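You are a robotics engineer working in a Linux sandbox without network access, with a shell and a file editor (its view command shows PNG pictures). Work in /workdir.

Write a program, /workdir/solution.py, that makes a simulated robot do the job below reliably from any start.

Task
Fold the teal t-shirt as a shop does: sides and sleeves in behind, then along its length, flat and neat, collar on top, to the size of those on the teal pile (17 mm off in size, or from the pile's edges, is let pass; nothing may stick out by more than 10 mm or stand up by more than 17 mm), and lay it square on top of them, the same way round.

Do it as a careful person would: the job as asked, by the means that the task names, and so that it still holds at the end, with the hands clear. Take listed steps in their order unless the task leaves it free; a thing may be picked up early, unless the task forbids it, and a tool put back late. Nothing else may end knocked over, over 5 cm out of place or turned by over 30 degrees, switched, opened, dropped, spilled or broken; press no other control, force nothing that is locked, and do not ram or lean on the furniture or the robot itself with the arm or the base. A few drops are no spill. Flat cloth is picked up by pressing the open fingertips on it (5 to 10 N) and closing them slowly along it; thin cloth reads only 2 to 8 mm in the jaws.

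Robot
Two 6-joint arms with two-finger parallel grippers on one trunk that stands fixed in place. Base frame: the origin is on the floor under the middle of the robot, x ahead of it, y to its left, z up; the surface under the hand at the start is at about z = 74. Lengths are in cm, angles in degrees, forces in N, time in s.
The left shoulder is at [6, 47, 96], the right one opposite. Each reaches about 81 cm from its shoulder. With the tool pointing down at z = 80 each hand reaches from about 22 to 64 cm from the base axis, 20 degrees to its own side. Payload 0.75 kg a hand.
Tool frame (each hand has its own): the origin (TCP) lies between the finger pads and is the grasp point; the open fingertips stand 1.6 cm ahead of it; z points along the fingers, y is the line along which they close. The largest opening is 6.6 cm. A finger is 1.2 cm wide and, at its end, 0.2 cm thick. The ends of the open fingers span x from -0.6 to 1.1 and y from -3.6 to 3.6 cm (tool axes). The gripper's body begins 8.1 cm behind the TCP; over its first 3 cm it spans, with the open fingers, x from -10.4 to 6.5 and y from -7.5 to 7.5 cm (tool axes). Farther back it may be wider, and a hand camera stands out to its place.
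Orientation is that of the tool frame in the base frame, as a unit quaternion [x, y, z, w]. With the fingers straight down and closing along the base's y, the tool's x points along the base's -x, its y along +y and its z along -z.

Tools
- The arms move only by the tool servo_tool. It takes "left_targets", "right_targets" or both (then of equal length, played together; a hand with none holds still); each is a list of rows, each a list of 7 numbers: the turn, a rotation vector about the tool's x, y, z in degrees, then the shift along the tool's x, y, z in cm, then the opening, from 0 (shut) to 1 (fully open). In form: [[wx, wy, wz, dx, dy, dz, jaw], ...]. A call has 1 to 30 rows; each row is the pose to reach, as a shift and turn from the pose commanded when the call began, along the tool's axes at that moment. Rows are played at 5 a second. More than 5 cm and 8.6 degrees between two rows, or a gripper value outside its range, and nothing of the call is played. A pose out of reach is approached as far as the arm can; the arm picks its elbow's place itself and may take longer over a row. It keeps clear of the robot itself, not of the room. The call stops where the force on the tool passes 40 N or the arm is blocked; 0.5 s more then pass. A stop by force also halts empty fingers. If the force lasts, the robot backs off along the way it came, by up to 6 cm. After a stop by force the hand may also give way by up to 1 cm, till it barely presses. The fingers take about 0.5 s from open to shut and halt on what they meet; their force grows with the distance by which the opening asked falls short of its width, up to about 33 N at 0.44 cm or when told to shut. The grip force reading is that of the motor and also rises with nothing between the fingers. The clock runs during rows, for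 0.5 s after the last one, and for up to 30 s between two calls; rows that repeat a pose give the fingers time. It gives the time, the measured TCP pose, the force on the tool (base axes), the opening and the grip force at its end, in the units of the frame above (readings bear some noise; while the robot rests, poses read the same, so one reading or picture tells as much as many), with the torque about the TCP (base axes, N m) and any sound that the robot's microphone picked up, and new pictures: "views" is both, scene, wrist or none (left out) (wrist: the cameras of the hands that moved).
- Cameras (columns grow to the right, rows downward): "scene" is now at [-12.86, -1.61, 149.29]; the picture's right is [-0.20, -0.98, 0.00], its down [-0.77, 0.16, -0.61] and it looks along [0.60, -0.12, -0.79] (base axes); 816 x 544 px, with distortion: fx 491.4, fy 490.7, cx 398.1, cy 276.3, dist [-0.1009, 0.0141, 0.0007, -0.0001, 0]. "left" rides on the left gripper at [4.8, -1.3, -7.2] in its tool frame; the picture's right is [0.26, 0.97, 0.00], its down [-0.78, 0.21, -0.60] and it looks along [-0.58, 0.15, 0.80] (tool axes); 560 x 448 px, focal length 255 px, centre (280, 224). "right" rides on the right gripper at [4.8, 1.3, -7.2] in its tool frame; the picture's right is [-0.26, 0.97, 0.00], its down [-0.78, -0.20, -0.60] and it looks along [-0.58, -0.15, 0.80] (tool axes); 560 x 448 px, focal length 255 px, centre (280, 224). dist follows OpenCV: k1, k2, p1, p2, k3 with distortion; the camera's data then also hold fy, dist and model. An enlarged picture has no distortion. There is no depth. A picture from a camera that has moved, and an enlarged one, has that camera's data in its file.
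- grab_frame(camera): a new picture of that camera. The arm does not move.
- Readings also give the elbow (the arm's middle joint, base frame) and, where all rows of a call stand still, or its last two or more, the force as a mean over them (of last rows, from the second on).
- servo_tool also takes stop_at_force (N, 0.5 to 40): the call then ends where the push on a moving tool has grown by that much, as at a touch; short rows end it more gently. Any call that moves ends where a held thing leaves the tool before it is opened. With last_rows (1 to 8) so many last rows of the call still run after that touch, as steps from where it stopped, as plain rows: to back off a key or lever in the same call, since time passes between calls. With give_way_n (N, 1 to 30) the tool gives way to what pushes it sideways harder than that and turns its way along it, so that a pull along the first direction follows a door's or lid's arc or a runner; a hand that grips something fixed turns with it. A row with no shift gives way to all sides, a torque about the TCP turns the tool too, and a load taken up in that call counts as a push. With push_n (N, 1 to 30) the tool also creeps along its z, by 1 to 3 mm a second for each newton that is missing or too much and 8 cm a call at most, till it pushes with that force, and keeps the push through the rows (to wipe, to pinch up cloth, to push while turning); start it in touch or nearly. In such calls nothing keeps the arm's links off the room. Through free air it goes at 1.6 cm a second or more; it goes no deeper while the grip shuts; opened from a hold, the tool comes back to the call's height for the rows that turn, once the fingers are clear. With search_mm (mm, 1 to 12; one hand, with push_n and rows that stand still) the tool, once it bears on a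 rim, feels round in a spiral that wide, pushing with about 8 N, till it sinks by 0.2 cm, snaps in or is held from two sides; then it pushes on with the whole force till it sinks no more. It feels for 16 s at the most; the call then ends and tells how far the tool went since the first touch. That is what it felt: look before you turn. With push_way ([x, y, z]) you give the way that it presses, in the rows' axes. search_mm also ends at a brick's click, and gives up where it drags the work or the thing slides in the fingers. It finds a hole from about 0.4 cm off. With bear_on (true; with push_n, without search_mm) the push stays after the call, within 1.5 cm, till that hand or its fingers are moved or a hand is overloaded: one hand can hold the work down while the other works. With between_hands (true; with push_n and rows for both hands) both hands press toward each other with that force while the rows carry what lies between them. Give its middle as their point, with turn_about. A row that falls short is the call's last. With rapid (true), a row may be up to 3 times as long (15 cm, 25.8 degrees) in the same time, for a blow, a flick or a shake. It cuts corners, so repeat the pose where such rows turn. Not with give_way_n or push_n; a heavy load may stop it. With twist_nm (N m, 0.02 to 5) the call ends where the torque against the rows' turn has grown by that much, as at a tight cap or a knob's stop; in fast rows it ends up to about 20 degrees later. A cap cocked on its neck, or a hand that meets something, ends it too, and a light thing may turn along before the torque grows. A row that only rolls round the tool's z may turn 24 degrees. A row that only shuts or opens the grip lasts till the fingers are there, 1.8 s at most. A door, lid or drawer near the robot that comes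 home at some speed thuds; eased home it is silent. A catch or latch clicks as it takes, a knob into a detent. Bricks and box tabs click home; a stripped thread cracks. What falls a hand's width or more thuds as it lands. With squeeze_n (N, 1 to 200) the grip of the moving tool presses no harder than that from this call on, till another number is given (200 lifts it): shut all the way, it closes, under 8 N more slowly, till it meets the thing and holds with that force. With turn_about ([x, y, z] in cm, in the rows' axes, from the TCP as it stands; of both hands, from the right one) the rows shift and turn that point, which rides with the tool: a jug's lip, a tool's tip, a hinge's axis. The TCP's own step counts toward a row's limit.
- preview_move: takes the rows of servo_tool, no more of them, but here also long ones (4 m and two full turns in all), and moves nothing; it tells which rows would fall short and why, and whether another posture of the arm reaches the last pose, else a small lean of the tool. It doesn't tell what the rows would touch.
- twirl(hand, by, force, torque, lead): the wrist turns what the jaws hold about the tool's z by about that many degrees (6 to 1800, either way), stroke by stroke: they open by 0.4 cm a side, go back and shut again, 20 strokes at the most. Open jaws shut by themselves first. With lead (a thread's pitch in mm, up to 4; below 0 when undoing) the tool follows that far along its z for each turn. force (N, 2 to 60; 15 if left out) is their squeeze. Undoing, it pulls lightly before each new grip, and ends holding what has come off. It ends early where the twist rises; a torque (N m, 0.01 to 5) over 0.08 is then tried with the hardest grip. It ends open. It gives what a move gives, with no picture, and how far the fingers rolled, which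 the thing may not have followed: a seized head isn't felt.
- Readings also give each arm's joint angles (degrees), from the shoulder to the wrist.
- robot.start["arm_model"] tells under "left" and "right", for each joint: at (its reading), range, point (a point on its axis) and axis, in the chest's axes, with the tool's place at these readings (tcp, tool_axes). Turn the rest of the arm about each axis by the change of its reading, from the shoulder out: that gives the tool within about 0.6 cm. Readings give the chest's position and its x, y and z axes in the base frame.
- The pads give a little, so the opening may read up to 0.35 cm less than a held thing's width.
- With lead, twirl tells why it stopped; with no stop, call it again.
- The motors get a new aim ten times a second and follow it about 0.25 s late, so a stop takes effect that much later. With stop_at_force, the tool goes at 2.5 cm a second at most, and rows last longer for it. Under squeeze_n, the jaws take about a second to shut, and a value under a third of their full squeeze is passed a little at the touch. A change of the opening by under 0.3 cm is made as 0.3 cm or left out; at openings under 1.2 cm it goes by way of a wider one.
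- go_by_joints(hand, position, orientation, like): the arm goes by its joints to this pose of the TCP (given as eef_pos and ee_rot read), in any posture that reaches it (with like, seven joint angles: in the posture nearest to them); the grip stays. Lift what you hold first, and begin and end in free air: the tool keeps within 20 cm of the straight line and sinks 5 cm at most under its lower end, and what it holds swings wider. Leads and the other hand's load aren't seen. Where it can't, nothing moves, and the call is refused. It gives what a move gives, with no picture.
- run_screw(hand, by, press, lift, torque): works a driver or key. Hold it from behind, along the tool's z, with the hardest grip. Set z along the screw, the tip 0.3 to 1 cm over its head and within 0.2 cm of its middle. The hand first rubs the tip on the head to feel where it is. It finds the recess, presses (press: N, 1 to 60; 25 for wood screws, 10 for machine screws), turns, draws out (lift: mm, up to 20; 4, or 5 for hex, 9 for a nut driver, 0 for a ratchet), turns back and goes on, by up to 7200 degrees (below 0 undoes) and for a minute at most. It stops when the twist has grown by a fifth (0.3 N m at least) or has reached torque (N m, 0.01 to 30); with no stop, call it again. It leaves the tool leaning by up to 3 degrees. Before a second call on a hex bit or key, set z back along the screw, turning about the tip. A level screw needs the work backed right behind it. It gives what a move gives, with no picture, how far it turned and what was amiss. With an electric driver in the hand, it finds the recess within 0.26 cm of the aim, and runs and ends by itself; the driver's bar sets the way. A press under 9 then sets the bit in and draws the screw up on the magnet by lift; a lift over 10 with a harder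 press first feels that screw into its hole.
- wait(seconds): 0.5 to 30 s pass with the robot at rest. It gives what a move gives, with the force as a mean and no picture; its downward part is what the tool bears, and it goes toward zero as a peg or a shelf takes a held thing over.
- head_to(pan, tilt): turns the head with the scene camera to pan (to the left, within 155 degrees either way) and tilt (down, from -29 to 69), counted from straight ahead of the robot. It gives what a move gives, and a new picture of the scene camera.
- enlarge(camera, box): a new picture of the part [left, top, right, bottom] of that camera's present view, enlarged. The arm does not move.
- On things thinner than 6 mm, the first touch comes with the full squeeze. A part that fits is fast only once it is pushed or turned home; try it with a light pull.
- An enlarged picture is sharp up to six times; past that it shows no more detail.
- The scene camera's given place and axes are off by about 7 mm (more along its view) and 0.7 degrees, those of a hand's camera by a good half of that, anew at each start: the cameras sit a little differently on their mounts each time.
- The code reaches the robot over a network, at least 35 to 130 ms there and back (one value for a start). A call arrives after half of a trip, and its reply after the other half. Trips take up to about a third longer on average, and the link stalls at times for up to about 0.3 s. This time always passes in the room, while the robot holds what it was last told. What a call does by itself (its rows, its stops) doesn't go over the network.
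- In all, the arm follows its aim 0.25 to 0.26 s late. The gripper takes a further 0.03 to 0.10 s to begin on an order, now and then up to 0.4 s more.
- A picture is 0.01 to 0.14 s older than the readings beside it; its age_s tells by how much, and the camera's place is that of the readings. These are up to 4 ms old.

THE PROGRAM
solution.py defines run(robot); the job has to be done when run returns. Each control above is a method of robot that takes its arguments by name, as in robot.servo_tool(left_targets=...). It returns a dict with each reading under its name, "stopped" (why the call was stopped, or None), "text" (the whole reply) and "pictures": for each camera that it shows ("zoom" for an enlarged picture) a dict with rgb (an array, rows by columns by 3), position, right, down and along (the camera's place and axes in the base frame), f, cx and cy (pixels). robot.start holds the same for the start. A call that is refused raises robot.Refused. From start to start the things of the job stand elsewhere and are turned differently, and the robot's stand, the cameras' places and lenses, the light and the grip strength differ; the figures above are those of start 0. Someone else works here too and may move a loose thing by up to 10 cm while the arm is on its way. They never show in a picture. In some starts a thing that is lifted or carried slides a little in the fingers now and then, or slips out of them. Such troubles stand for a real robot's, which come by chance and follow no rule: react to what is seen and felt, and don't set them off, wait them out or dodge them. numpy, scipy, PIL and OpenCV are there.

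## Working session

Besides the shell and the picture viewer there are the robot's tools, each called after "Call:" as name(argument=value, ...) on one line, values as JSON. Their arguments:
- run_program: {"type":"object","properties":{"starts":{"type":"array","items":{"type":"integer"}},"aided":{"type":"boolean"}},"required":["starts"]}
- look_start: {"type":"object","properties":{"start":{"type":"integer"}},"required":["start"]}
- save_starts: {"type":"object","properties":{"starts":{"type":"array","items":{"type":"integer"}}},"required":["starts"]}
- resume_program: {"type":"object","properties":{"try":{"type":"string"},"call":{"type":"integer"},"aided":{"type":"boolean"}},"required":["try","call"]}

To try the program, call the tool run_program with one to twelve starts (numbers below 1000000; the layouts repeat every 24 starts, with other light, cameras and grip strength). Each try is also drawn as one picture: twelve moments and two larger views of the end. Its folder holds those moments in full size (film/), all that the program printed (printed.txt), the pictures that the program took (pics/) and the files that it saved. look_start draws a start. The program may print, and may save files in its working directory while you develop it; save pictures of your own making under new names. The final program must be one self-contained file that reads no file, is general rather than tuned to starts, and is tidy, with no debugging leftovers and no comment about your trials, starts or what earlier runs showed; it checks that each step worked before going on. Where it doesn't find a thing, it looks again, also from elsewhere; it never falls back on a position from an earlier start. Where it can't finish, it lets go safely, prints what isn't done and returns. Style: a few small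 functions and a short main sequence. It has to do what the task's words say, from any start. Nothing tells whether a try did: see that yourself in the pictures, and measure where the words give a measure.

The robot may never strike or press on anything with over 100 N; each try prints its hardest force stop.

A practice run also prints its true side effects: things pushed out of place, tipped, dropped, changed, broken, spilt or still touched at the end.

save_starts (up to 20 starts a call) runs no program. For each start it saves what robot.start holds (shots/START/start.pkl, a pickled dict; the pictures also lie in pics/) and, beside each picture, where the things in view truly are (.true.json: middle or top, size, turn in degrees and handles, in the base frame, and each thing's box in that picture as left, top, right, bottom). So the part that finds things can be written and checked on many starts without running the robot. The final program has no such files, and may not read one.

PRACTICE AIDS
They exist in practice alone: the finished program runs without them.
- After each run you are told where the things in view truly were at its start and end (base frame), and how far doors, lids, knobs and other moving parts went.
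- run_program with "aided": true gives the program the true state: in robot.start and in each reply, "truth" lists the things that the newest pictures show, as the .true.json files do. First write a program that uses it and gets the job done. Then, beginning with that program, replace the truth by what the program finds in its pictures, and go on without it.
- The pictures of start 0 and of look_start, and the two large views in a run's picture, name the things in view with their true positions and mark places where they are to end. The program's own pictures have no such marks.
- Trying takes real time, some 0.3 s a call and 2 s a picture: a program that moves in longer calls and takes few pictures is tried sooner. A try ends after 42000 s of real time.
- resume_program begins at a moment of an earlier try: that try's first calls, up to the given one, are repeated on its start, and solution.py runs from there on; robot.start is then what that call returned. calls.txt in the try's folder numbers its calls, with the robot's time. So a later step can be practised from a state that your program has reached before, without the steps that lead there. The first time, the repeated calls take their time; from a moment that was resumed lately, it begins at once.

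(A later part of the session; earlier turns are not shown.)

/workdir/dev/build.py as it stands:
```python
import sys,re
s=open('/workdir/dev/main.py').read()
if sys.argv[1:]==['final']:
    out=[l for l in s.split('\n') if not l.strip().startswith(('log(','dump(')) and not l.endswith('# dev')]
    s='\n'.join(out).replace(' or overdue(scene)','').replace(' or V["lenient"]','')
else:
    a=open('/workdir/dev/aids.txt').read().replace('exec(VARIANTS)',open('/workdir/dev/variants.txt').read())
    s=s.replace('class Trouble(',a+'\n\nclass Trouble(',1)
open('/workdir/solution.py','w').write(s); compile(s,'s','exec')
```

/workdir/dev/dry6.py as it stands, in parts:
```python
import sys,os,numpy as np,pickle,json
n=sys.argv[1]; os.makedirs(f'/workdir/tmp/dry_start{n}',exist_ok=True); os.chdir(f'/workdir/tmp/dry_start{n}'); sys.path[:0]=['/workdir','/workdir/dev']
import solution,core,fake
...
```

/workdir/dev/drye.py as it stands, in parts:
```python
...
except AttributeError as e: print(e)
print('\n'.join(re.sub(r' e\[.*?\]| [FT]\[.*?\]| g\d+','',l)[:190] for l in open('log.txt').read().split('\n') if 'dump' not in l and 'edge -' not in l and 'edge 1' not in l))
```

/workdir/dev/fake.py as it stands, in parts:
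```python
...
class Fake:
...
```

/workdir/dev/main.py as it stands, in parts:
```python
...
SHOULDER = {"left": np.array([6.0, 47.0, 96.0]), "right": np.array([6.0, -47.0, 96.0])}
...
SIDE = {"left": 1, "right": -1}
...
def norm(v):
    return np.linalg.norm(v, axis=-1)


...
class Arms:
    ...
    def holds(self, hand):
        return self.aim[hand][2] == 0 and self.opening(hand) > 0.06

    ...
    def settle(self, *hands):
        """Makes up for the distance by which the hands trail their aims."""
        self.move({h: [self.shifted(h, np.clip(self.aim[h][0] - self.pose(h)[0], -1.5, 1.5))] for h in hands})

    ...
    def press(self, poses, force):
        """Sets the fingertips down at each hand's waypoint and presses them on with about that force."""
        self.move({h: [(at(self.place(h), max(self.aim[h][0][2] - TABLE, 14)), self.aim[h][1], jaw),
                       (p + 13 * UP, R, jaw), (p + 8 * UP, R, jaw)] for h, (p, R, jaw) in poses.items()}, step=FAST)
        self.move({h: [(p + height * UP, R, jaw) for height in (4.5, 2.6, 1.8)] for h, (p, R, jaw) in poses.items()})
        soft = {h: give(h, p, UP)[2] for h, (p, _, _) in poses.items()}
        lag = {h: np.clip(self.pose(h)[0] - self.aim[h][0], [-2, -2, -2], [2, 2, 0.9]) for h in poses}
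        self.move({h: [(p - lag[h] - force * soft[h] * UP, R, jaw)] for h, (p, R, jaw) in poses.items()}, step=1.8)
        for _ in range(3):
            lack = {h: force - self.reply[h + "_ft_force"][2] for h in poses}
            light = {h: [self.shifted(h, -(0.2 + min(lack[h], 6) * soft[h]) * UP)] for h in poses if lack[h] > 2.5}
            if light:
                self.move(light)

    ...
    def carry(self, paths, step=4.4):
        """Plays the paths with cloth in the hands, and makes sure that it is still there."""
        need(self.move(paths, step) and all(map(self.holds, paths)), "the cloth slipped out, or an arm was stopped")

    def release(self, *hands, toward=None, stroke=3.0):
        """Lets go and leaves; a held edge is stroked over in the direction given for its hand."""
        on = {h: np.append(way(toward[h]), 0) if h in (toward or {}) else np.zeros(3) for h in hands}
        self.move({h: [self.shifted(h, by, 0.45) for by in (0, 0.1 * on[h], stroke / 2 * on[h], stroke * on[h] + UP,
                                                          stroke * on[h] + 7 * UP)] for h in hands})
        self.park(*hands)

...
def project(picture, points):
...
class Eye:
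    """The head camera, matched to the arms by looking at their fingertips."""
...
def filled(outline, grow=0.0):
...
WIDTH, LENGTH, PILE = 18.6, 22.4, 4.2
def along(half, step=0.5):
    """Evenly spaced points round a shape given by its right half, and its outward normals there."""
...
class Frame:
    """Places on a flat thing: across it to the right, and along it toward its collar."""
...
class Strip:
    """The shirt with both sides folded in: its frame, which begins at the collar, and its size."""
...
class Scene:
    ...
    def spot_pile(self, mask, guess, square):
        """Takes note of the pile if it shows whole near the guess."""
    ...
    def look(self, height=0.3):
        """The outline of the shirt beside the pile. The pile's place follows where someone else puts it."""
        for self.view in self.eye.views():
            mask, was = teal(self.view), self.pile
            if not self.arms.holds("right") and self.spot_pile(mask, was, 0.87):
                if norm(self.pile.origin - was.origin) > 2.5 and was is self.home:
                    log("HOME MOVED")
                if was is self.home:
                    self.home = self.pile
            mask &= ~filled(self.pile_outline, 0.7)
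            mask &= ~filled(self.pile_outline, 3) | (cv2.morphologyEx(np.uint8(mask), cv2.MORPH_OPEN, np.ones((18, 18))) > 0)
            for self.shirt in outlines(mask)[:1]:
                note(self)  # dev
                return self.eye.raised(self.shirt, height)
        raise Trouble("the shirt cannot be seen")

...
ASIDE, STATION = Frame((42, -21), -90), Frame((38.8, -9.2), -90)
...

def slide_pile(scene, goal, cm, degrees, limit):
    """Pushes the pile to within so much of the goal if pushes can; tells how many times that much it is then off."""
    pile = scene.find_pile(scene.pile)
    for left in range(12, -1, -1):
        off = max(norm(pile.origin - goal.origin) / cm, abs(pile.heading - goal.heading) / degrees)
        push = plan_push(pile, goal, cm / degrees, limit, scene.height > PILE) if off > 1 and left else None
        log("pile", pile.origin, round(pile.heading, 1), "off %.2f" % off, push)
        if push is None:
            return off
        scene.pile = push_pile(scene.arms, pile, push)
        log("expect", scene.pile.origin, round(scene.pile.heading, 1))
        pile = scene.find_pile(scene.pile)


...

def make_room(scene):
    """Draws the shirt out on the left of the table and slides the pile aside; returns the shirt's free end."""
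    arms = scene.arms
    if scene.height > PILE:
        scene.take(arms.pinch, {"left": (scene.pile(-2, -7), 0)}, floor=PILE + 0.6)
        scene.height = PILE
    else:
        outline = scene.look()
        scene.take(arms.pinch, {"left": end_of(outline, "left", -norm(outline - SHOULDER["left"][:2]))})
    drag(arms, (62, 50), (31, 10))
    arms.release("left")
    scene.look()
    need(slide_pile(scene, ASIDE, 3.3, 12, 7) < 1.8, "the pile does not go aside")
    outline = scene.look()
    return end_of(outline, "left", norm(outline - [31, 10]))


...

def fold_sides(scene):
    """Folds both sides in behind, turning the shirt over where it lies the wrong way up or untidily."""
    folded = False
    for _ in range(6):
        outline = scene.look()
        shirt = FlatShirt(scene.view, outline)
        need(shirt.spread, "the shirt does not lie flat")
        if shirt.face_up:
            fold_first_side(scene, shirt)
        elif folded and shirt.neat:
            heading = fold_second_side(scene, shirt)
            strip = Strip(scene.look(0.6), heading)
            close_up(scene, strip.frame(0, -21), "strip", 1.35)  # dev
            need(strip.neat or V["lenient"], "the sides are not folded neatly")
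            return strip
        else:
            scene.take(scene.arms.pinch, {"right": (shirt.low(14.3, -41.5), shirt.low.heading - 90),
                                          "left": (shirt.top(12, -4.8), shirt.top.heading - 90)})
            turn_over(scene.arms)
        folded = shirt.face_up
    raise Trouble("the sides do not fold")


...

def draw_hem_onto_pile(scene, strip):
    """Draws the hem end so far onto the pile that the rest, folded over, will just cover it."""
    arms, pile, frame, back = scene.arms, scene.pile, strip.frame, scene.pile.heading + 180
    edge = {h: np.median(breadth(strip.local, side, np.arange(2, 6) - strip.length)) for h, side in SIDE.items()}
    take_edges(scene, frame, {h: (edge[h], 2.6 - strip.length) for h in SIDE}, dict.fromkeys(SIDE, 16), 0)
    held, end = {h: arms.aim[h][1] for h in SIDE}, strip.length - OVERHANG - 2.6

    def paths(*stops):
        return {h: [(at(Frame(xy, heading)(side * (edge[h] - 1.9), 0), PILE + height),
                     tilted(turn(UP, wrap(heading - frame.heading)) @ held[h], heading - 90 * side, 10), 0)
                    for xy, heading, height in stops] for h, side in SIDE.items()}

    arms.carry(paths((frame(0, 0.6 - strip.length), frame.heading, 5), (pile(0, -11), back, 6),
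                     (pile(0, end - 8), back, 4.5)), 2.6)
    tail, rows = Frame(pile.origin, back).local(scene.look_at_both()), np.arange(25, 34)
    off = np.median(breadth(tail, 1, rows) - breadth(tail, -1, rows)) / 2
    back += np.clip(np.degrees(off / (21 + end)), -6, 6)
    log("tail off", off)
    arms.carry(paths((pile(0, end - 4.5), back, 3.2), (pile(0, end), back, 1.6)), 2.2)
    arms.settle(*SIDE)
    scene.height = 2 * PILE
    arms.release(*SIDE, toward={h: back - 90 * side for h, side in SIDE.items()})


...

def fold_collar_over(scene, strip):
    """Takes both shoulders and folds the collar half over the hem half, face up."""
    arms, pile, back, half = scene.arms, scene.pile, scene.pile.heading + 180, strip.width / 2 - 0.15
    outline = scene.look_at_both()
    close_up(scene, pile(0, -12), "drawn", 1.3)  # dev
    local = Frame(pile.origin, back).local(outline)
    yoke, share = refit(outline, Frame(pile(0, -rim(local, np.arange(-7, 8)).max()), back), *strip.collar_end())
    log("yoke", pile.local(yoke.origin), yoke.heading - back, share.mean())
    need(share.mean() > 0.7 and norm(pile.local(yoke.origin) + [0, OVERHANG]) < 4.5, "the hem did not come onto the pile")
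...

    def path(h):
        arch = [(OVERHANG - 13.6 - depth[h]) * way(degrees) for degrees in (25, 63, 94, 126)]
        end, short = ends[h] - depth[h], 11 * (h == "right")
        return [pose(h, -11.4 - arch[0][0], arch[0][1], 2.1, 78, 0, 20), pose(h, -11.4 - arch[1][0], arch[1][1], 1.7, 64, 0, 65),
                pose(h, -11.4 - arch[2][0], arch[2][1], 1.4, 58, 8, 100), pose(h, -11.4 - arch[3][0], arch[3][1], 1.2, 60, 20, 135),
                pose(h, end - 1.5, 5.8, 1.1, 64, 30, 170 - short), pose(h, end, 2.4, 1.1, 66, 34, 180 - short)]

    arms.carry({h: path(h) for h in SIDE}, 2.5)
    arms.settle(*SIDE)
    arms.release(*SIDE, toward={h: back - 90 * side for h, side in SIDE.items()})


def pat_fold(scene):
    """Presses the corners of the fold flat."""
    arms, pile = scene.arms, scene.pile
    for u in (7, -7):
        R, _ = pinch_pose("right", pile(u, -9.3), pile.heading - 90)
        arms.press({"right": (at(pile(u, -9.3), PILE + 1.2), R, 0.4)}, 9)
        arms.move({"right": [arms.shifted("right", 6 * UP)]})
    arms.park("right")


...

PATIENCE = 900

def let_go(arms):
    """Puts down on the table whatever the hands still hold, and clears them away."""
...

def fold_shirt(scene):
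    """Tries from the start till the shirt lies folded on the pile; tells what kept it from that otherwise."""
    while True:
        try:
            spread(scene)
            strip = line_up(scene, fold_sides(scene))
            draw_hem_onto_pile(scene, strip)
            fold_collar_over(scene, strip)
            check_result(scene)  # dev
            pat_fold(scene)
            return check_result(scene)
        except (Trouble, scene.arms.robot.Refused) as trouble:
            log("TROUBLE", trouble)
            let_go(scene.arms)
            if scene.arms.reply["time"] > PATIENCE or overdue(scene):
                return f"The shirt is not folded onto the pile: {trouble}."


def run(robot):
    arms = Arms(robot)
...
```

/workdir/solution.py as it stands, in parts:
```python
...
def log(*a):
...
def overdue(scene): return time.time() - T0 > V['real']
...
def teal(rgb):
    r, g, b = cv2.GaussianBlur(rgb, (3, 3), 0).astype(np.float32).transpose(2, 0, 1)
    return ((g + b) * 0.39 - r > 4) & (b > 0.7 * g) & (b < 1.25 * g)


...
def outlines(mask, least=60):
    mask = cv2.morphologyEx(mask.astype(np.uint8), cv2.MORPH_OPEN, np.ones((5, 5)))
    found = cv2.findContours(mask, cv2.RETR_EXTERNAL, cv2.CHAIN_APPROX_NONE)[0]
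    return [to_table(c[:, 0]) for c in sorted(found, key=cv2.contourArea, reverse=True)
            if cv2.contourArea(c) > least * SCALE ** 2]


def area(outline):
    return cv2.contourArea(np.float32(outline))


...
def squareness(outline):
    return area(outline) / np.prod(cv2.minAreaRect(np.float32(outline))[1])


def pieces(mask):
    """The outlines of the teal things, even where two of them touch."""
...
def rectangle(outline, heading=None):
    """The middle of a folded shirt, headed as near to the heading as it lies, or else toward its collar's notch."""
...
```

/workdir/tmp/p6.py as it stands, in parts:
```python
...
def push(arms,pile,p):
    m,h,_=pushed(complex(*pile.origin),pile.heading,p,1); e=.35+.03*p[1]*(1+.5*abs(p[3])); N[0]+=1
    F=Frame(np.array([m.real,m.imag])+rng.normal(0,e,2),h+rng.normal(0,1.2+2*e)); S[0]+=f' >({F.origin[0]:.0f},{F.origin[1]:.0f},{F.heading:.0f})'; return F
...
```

```bash
cd /workdir && python3 - <<'E'
s=open('dev/main.py').read()
s=s.replace('''            if not self.arms.holds("right") and self.spot_pile(mask, was, 0.87):
                if norm(self.pile.origin - was.origin) > 2.5 and was is self.home:
                    log("HOME MOVED")
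                if was is self.home:
                    self.home = self.pile
''','''            if not self.arms.holds("right") and self.spot_pile(mask, was, 0.87) and was is self.home:
                self.home = self.pile
            if norm(self.pile.origin - was.origin) > 1.5: log("PILE MOVED", self.pile.origin - was.origin)  # dev
''')
s=s.replace('''    scene.height = 2 * PILE
    arms.release(*SIDE, toward={h: back - 90 * side for h, side in SIDE.items()})
''','''    arms.release(*SIDE, toward={h: back - 90 * side for h, side in SIDE.items()})
''')
s=s.replace('''    arms.carry({h: path(h) for h in SIDE}, 2.5)
    arms.settle(*SIDE)
''','''    arms.carry({h: path(h) for h in SIDE}, 2.5)
    scene.height = 2 * PILE
    arms.settle(*SIDE)
''')
s=s.replace('''    while True:
        try:
            spread''','''    for _ in range(ATTEMPTS):
        try:
            spread''').replace('''            let_go(scene.arms)
            if scene.arms.reply["time"] > PATIENCE or overdue(scene):
                return f"The shirt is not folded onto the pile: {trouble}."
''','''            let_go(scene.arms)
            undone = f"The shirt is not folded onto the pile: {trouble}."
        if scene.arms.reply["time"] > PATIENCE or overdue(scene):
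            break
    return undone
''').replace('PATIENCE = 900','ATTEMPTS, PATIENCE = 16, 900')
open('dev/main.py','w').write(s)
E
python3 dev/build.py
ls runs/015_start50 | head -40
cat > dev/dry.py <<'E'
import sys,os,numpy as np,pickle,re,inspect,cv2,glob
n=int(sys.argv[1]); os.makedirs(f'/workdir/tmp/dry_start{n}',exist_ok=True); os.chdir(f'/workdir/tmp/dry_start{n}'); sys.path[:0]=['/workdir','/workdir/dev']
import solution as S,fake
from solution import *
S.find_fingertips=lambda p,t: project(p,t); S.close_up=lambda *a:0; S.dump=lambda t,*a:t
SRC=sys.argv[3] if len(sys.argv)>3 else '015_start50'
def ld(k): f=glob.glob(f'/workdir/runs/{SRC}/??_{k}.pkl')[0]; return cv2.imread(f[:-3]+'png')[...,::-1],pickle.load(open(f,'rb'))[0]
FOLDED=np.array([(0,-1.15),(2.8,-.75),(4.95,0),(5.8,-.9),(8.85,-1.9),(9,-21.8),(0,-21.8)]); CAM=np.array([-12.,0,149])
r=fake.Fake(n%24); W={'pile':Frame((54.7,-14.6),-28) if n%2 else Frame((41.6,-35),20),'flat':0,'spread':0,'top':4.2}
rng=np.random.default_rng(n); push=S.push_pile
def push_pile(a,p,q):
    F=push(a,p,q); W['pile']=Frame(F.origin+rng.normal(0,.6,2),F.heading+rng.normal(0,2)); return F
S.push_pile=push_pile
def views(eye):
    st=[f.function for f in inspect.stack()]; im=np.full((740,1360,3),180,'u1'); src=None; F=None
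    if 'fold_shirt' not in st and 'slide_pile' not in st: k='start'
    elif 'make_room' in st: k='cigar' if W.get('cig') else 'start'; W['cig']=1
    elif 'spread' in st: k=['held','diag'][W['spread']%2]; W['spread']+=1
    elif 'fold_sides' in st: k=['flip','oneside','strip'][min(W['flat'],2)]; W['flat']+=1
    else: k='strip'
    v,o=ld(k)
    if k=='strip' and 'fold_sides' not in st:
        s=Strip(o,85); P=W['pile']; F=Frame(STATION(.3,-17-s.length),90)
        if 'draw_hem_onto_pile' in st: F=Frame(P(0,-45),P.heading+180)
        if 'fold_collar_over' in st: F=Frame(P(0,-S.OVERHANG),P.heading+180)
        o=F(s.local)
        if 'line_up' in st or 'draw_hem_onto_pile' in st or 'fold_collar_over' in st: im[filled(o)]=(40,130,125)
        else: W['top']=7.5
    else: m=filled(o,.5); im[m]=v[m]
    for z in np.linspace(0,W['top'],8):
        p=W['pile'](along(FOLDED,.2)[0]+[0,10.9]); im[filled(CAM[:2]+(p-CAM[:2])*74.7/(75-z))]=(40,130,125)
    eye.reply={}; yield im
S.Eye.views=views
def hook(name,top):
    f=getattr(S,name)
    def g(*a): r.box=W['pile']; r.top=top; f(*a); r.box=None
    setattr(S,name,g)
hook('draw_hem_onto_pile',4.5); hook('fold_collar_over',6.3); hook('pat_fold',6.3)
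for h in SHOULDER: r.r[h+'_ft_force']=[0,0,9]
S.run(r); L=open('log.txt').read().split('\n'); k=[i for i,l in enumerate(L) if sys.argv[2] in l][0]
print('\n'.join(re.sub(r' e\[.*?\]| [FT]\[.*?\]| g\d+','',l)[:170] for l in L[k:] if 'pile?' not in l))
E
python3 dev/dry.py 1 home
```

```text
01_cal.pkl
02_start.pkl
02_start.png
03_z_pile.pkl
03_z_pile.png
04_cigar.pkl
04_cigar.png
05_held.pkl
05_held.png
06_diag.pkl
06_diag.png
07_flip.pkl
07_flip.png
08_z_collar.pkl
08_z_collar.png
09_oneside.pkl
09_oneside.png
10_z_oneside.pkl
10_z_oneside.png
11_strip.pkl
11_strip.png
12_z_strip.pkl
12_z_strip.png
13_end.pkl
13_end.png
14_z_end.pkl
14_z_end.png
calls.txt
film
film.png
log.txt
pics
printed.txt
solution.py
The shirt is not folded onto the pile: the pile cannot be made out.
Not done: the pile cannot be made out.
[0|25] home [ 55.15 -14.56] 332.0377540588379 [0. 0. 0. 0. 0. 0. 0. 0. 0. 0. 0. 0.]
[0|25] look make_room area 329 top_z None
  t=27.7 | l [37.6 18.4  8.3] lean0 o4.60 
  t=28.8 | l [37.6 18.4  2.1] lean0 o4.60 
  t=29.7 | l [37.6 18.4 -0.1] lean0 o4.60 
  t=30.4 | l [37.6 18.4 -0.1] lean0 o0.30 
  t=31.3 | l [37.6 18.4  2.8] lean0 o0.30 
  t=35.2 | l [62. 50. 54.] lean55 o0.30 
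  t=39.1 | l [31.  10.   2.5] lean0 o0.30 
  t=40.8 | l [31.  10.   9.5] lean0 o2.97 
  t=43.1 | l [24. 64. 38.] lean0 o6.60 
[1|43] look make_room area 499 top_z None
[1|43] pile [ 55.15 -14.56] 332.0 off 35.17 [180.   11.    0.   -2.7]
  t=45.2 | r [ 66.1 -25.3   7.6] lean21 o5.61 
  t=47.7 | r [ 49.7 -19.3   1.6] lean22 o5.61 
  t=48.4 | r [ 51.  -21.4   1.6] lean22 o5.61 
  t=50.7 | r [ 24. -64.  38.] lean0 o6.60 
[1|51] expect [47.08 -7.09] 302.3
[1|51] pile [47.71 -6.73] 303.0 off 32.75 [ 0.   23.   -0.15 -2.7 ]
  t=53.8 | r [41.9  7.   7.6] lean25 o5.61 
  t=57.9 | r [ 59.9 -20.6   1.6] lean12 o5.61 
  t=58.6 | r [ 61.1 -18.4   1.6] lean15 o5.61 
  t=61.3 | r [ 24. -64.  38.] lean0 o6.60 
[1|61] expect [ 51.95 -29.6 ] 240.9
[1|61] TROUBLE the pile cannot be made out
[1|61] look make_room area 499 top_z None
  t=63.6 | l [34.6 15.7  8.3] lean0 o4.60 
  t=64.7 | l [34.6 15.7  2.1] lean0 o4.60 
  t=65.6 | l [34.6 15.7 -0.1] lean0 o4.60 
  t=66.3 | l [34.6 15.7 -0.1] lean0 o0.30 
  t=67.2 | l [34.6 15.7  2.8] lean0 o0.30 
  t=71.3 | l [62. 50. 54.] lean55 o0.30 
  t=75.2 | l [31.  10.   2.5] lean0 o0.30 
  t=76.9 | l [31.  10.   9.5] lean0 o2.97 
  t=79.2 | l [24. 64. 38.] lean0 o6.60 
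[2|79] look make_room area 499 top_z None
[2|79] TROUBLE the pile cannot be made out
[2|79] look make_room area 499 top_z None
  t=81.5 | l [34.6 15.7  8.3] lean0 o4.60 
  t=82.6 | l [34.6 15.7  2.1] lean0 o4.60 
  t=83.5 | l [34.6 15.7 -0.1] lean0 o4.60 
  t=84.2 | l [34.6 15.7 -0.1] lean0 o0.30 
  t=85.1 | l [34.6 15.7  2.8] lean0 o0.30 
  t=89.2 | l [62. 50. 54.] lean55 o0.30 
  t=93.1 | l [31.  10.   2.5] lean0 o0.30 
  t=94.8 | l [31.  10.   9.5] lean0 o2.97 
  t=97.1 | l [24. 64. 38.] lean0 o6.60 
[2|97] look make_room area 499 top_z None
[2|97] TROUBLE the pile cannot be made out
[2|97] look make_room area 499 top_z None
  t=99.4 | l [34.6 15.7  8.3] lean0 o4.60 
  t=100.5 | l [34.6 15.7  2.1] lean0 o4.60 
  t=101.4 | l [34.6 15.7 -0.1] lean0 o4.60 
  t=102.1 | l [34.6 15.7 -0.1] lean0 o0.30 
  t=103.0 | l [34.6 15.7  2.8] lean0 o0.30 
  t=107.1 | l [62. 50. 54.] lean55 o0.30 
  t=111.0 | l [31.  10.   2.5] lean0 o0.30 
  t=112.7 | l [31.  10.   9.5] lean0 o2.97 
  t=115.0 | l [24. 64. 38.] lean0 o6.60 
[2|115] look make_room area 499 top_z None
[3|115] TROUBLE the pile cannot be made out
[3|115] look make_room area 499 top_z None
  t=117.3 | l [34.6 15.7  8.3] lean0 o4.60 
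  t=118.4 | l [34.6 15.7  2.1] lean0 o4.60 
  t=119.3 | l [34.6 15.7 -0.1] lean0 o4.60 
  t=120.0 | l [34.6 15.7 -0.1] lean0 o0.30 
  t=120.9 | l [34.6 15.7  2.8] lean0 o0.30 
  t=125.0 | l [62. 50. 54.] lean55 o0.30 
  t=128.9 | l [31.  10.   2.5] lean0 o0.30 
  t=130.6 | l [31.  10.   9.5] lean0 o2.97 
  t=132.9 | l [24. 64. 38.] lean0 o6.60 
[3|133] look make_room area 499 top_z None
[3|133] TROUBLE the pile cannot be made out
[3|133] look make_room area 499 top_z None
  t=135.2 | l [34.6 15.7  8.3] lean0 o4.60 
  t=136.3 | l [34.6 15.7  2.1] lean0 o4.60 
  t=137.2 | l [34.6 15.7 -0.1] lean0 o4.60 
  t=137.9 | l [34.6 15.7 -0.1] lean0 o0.30 
  t=138.8 | l [34.6 15.7  2.8] lean0 o0.30 
  t=142.9 | l [62. 50. 54.] lean55 o0.30 
  t=146.8 | l [31.  10.   2.5] lean0 o0.30 
  t=148.5 | l [31.  10.   9.5] lean0 o2.97 
  t=150.8 | l [24. 64. 38.] lean0 o6.60 
[3|151] look make_room area 499 top_z None
[3|151] TROUBLE the pile cannot be made out
[3|151] look make_room area 499 top_z None
  t=153.1 | l [34.6 15.7  8.3] lean0 o4.60 
  t=154.2 | l [34.6 15.7  2.1] lean0 o4.60 
  t=155.1 | l [34.6 15.7 -0.1] lean0 o4.60 
  t=155.8 | l [34.6 15.7 -0.1] lean0 o0.30 
  t=156.7 | l [34.6 15.7  2.8] lean0 o0.30 
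  t=160.8 | l [62. 50. 54.] lean55 o0.30 
  t=164.7 | l [31.  10.   2.5] lean0 o0.30 
  t=166.4 | l [31.  10.   9.5] lean0 o2.97 
  t=168.7 | l [24. 64. 38.] lean0 o6.60 
[3|169] look make_room area 499 top_z None
[4|169] TROUBLE the pile cannot be made out
[4|169] look make_room area 499 top_z None
  t=171.0 | l [34.6 15.7  8.3] lean0 o4.60 
  t=172.1 | l [34.6 15.7  2.1] lean0 o4.60 
  t=173.0 | l [34.6 15.7 -0.1] lean0 o4.60 
  t=173.7 | l [34.6 15.7 -0.1] lean0 o0.30 
  t=174.6 | l [34.6 15.7  2.8] lean0 o0.30 
  t=178.7 | l [62. 50. 54.] lean55 o0.30 
  t=182.6 | l [31.  10.   2.5] lean0 o0.30 
  t=184.3 | l [31.  10.   9.5] lean0 o2.97 
  t=186.6 | l [24. 64. 38.] lean0 o6.60 
[4|187] look make_room area 499 top_z None
[4|187] TROUBLE the pile cannot be made out
[4|187] look make_room area 499 top_z None
  t=188.9 | l [34.6 15.7  8.3] lean0 o4.60 
  t=190.0 | l [34.6 15.7  2.1] lean0 o4.60 
  t=190.9 | l [34.6 15.7 -0.1] lean0 o4.60 
  t=191.6 | l [34.6 15.7 -0.1] lean0 o0.30 
  t=192.5 | l [34.6 15.7  2.8] lean0 o0.30 
  t=196.6 | l [62. 50. 54.] lean55 o0.30 
  t=200.5 | l [31.  10.   2.5] lean0 o0.30 
  t=202.2 | l [31.  10.   9.5] lean0 o2.97 
  t=204.5 | l [24. 64. 38.] lean0 o6.60 
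[4|205] look make_room area 499 top_z None
[4|205] TROUBLE the pile cannot be made out
[4|205] look make_room area 499 top_z None
  t=206.8 | l [34.6 15.7  8.3] lean0 o4.60 
  t=207.9 | l [34.6 15.7  2.1] lean0 o4.60 
  t=208.8 | l [34.6 15.7 -0.1] lean0 o4.60 
  t=209.5 | l [34.6 15.7 -0.1] lean0 o0.30 
  t=210.4 | l [34.6 15.7  2.8] lean0 o0.30 
  t=214.5 | l [62. 50. 54.] lean55 o0.30 
  t=218.4 | l [31.  10.   2.5] lean0 o0.30 
  t=220.1 | l [31.  10.   9.5] lean0 o2.97 
  t=222.4 | l [24. 64. 38.] lean0 o6.60 
[4|222] look make_room area 499 top_z None
[5|222] TROUBLE the pile cannot be made out
[5|222] look make_room area 499 top_z None
  t=224.7 | l [34.6 15.7  8.3] lean0 o4.60 
  t=225.8 | l [34.6 15.7  2.1] lean0 o4.60 
  t=226.7 | l [34.6 15.7 -0.1] lean0 o4.60 
  t=227.4 | l [34.6 15.7 -0.1] lean0 o0.30 
  t=228.3 | l [34.6 15.7  2.8] lean0 o0.30 
  t=232.4 | l [62. 50. 54.] lean55 o0.30 
  t=236.3 | l [31.  10.   2.5] lean0 o0.30 
  t=238.0 | l [31.  10.   9.5] lean0 o2.97 
  t=240.3 | l [24. 64. 38.] lean0 o6.60 
[5|240] look make_room area 499 top_z None
[5|240] TROUBLE the pile cannot be made out
[5|240] look make_room area 499 top_z None
  t=242.6 | l [34.6 15.7  8.3] lean0 o4.60 
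  t=243.7 | l [34.6 15.7  2.1] lean0 o4.60 
  t=244.6 | l [34.6 15.7 -0.1] lean0 o4.60 
  t=245.3 | l [34.6 15.7 -0.1] lean0 o0.30 
  t=246.2 | l [34.6 15.7  2.8] lean0 o0.30 
  t=250.3 | l [62. 50. 54.] lean55 o0.30 
  t=254.2 | l [31.  10.   2.5] lean0 o0.30 
  t=255.9 | l [31.  10.   9.5] lean0 o2.97 
  t=258.2 | l [24. 64. 38.] lean0 o6.60 
[5|258] look make_room area 499 top_z None
[5|258] TROUBLE the pile cannot be made out
[5|258] look make_room area 499 top_z None
  t=260.5 | l [34.6 15.7  8.3] lean0 o4.60 
  t=261.6 | l [34.6 15.7  2.1] lean0 o4.60 
  t=262.5 | l [34.6 15.7 -0.1] lean0 o4.60 
  t=263.2 | l [34.6 15.7 -0.1] lean0 o0.30 
  t=264.1 | l [34.6 15.7  2.8] lean0 o0.30 
  t=268.2 | l [62. 50. 54.] lean55 o0.30 
  t=272.1 | l [31.  10.   2.5] lean0 o0.30 
  t=273.8 | l [31.  10.   9.5] lean0 o2.97 
  t=276.1 | l [24. 64. 38.] lean0 o6.60 
[5|276] look make_room area 499 top_z None
[6|276] TROUBLE the pile cannot be made out
[6|276] look make_room area 499 top_z None
  t=278.4 | l [34.6 15.7  8.3] lean0 o4.60 
  t=279.5 | l [34.6 15.7  2.1] lean0 o4.60 
  t=280.4 | l [34.6 15.7 -0.1] lean0 o4.60 
  t=281.1 | l [34.6 15.7 -0.1] lean0 o0.30 
  t=282.0 | l [34.6 15.7  2.8] lean0 o0.30 
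  t=286.1 | l [62. 50. 54.] lean55 o0.30 
  t=290.0 | l [31.  10.   2.5] lean0 o0.30 
  t=291.7 | l [31.  10.   9.5] lean0 o2.97 
  t=294.0 | l [24. 64. 38.] lean0 o6.60 
[6|294] look make_room area 499 top_z None
[6|294] TROUBLE the pile cannot be made out
[6|294] look make_room area 499 top_z None
  t=296.3 | l [34.6 15.7  8.3] lean0 o4.60 
  t=297.4 | l [34.6 15.7  2.1] lean0 o4.60 
  t=298.3 | l [34.6 15.7 -0.1] lean0 o4.60 
  t=299.0 | l [34.6 15.7 -0.1] lean0 o0.30 
  t=299.9 | l [34.6 15.7  2.8] lean0 o0.30 
  t=304.0 | l [62. 50. 54.] lean55 o0.30 
  t=307.9 | l [31.  10.   2.5] lean0 o0.30 
  t=309.6 | l [31.  10.   9.5] lean0 o2.97 
  t=311.9 | l [24. 64. 38.] lean0 o6.60 
[6|312] look make_room area 499 top_z None
[6|312] TROUBLE the pile cannot be made out
[6|312] look make_room area 499 top_z None
  t=314.2 | l [34.6 15.7  8.3] lean0 o4.60 
  t=315.3 | l [34.6 15.7  2.1] lean0 o4.60 
  t=316.2 | l [34.6 15.7 -0.1] lean0 o4.60 
  t=316.9 | l [34.6 15.7 -0.1] lean0 o0.30 
  t=317.8 | l [34.6 15.7  2.8] lean0 o0.30 
  t=321.9 | l [62. 50. 54.] lean55 o0.30 
  t=325.8 | l [31.  10.   2.5] lean0 o0.30 
  t=327.5 | l [31.  10.   9.5] lean0 o2.97 
  t=329.8 | l [24. 64. 38.] lean0 o6.60 
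[6|330] look make_room area 499 top_z None
[7|330] TROUBLE the pile cannot be made out
[7|330] strip [41.64 43.8 ] [84.82 44.35 19.27  0.42] True [9.  9.5 9.7 9.9 9.8 9.8 9.9 9.9 9.8 9.7 9.5 9.2 9.1 9.1] [ 8.8 10.7  9.9  9.3  9.5  9.6  9.6  9.5  9.4  9.5  9
```

```bash
cd /workdir && grep "pile?" tmp/dry_start1/log.txt | head -12; python3 - <<'E'
import sys,os,glob,pickle; os.chdir('/workdir/tmp'); sys.path.insert(0,'/workdir')
from solution import *
cam=np.array([-12.5,0,149.])
def raised(o,h,h0=.3): return o+(cam[:2]-o)*(h-h0)/(75-h0)
for f in sorted(glob.glob('/workdir/runs/01[35]*/02_start.png')):
    v=cv2.imread(f)[...,::-1]; o=sorted(pieces(teal(v))[:2],key=squareness)[-1]; o=raised(o,2.1); print(np.round(o.mean(0)),round(area(o)),round(squareness(o),2),end=' | ')
for f in ('08_laid','10_end'):
    v=cv2.imread(f'/workdir/runs/026_start54/{f}.png')[...,::-1]; o=outlines(teal(v))[0]; o=raised(o,4.2,6); print(f,round(area(o)),squareness(o),rectangle(o,0).origin)
E
```

```text
[0|25]   pile? [ 55.15 -14.56] [332.04 461.78   0.94]
[1|43]   pile? [42.52 16.13] [312.9  475.98   0.78]
[1|43]   pile? [ 55.15 -14.56] [332.04 461.78   0.94]
[1|43]   pile? [42.52 16.13] [312.9  475.98   0.78]
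[1|43]   pile? [ 55.15 -14.56] [332.04 461.78   0.94]
[1|51]   pile? [42.52 16.13] [312.9  475.98   0.78]
[1|51]   pile? [47.71 -6.73] [303.02 465.21   0.93]
[1|61]   pile? [42.52 16.13] [222.9  475.98   0.78]
[1|61]   pile? [ 51.54 -29.14] [241.74 472.52   0.95]
[1|61]   pile? [ 51.54 -29.14] [241.74 472.52   0.95]
[1|61]   pile? [42.52 16.13] [222.9  475.98   0.78]
[1|61]   pile? [ 51.54 -29.14] [241.74 472.52   0.95]
[ 49. -26.] 410 0.91 | [ 56. -24.] 399 0.92 | [ 45. -25.] 411 0.92 | [ 55. -14.] 391 0.9 | [ 41. -31.] 409 0.91 | [ 48. -25.] 405 0.92 | [ 52. -17.] 389 0.92 | [ 44. -30.] 415 0.92 | [ 40. -40.] 420 0.92 | [ 42. -46.] 403 0.92 | [ 52. -20.] 413 0.91 | [ 42. -24.] 396 0.91 | [ 39. -22.] 392 0.92 | [ 50. -44.] 420 0.92 | [ 46. -31.] 419 0.92 | [ 41. -30.] 399 0.92 | [ 57. -20.] 418 0.91 | [ 37. -35.] 416 0.91 | [ 41. -30.] 400 0.92 | [ 43. -30.] 411 0.91 | [ 52. -20.] 400 0.92 | [ 39. -34.] 417 0.91 | [ 49. -26.] 409 0.92 | [ 56. -24.] 400 0.91 | 08_laid 493 0.8758429057980435 [40.7  -9.13]
10_end 506 0.8496412434984665 [ 57.05 -17.56]
```

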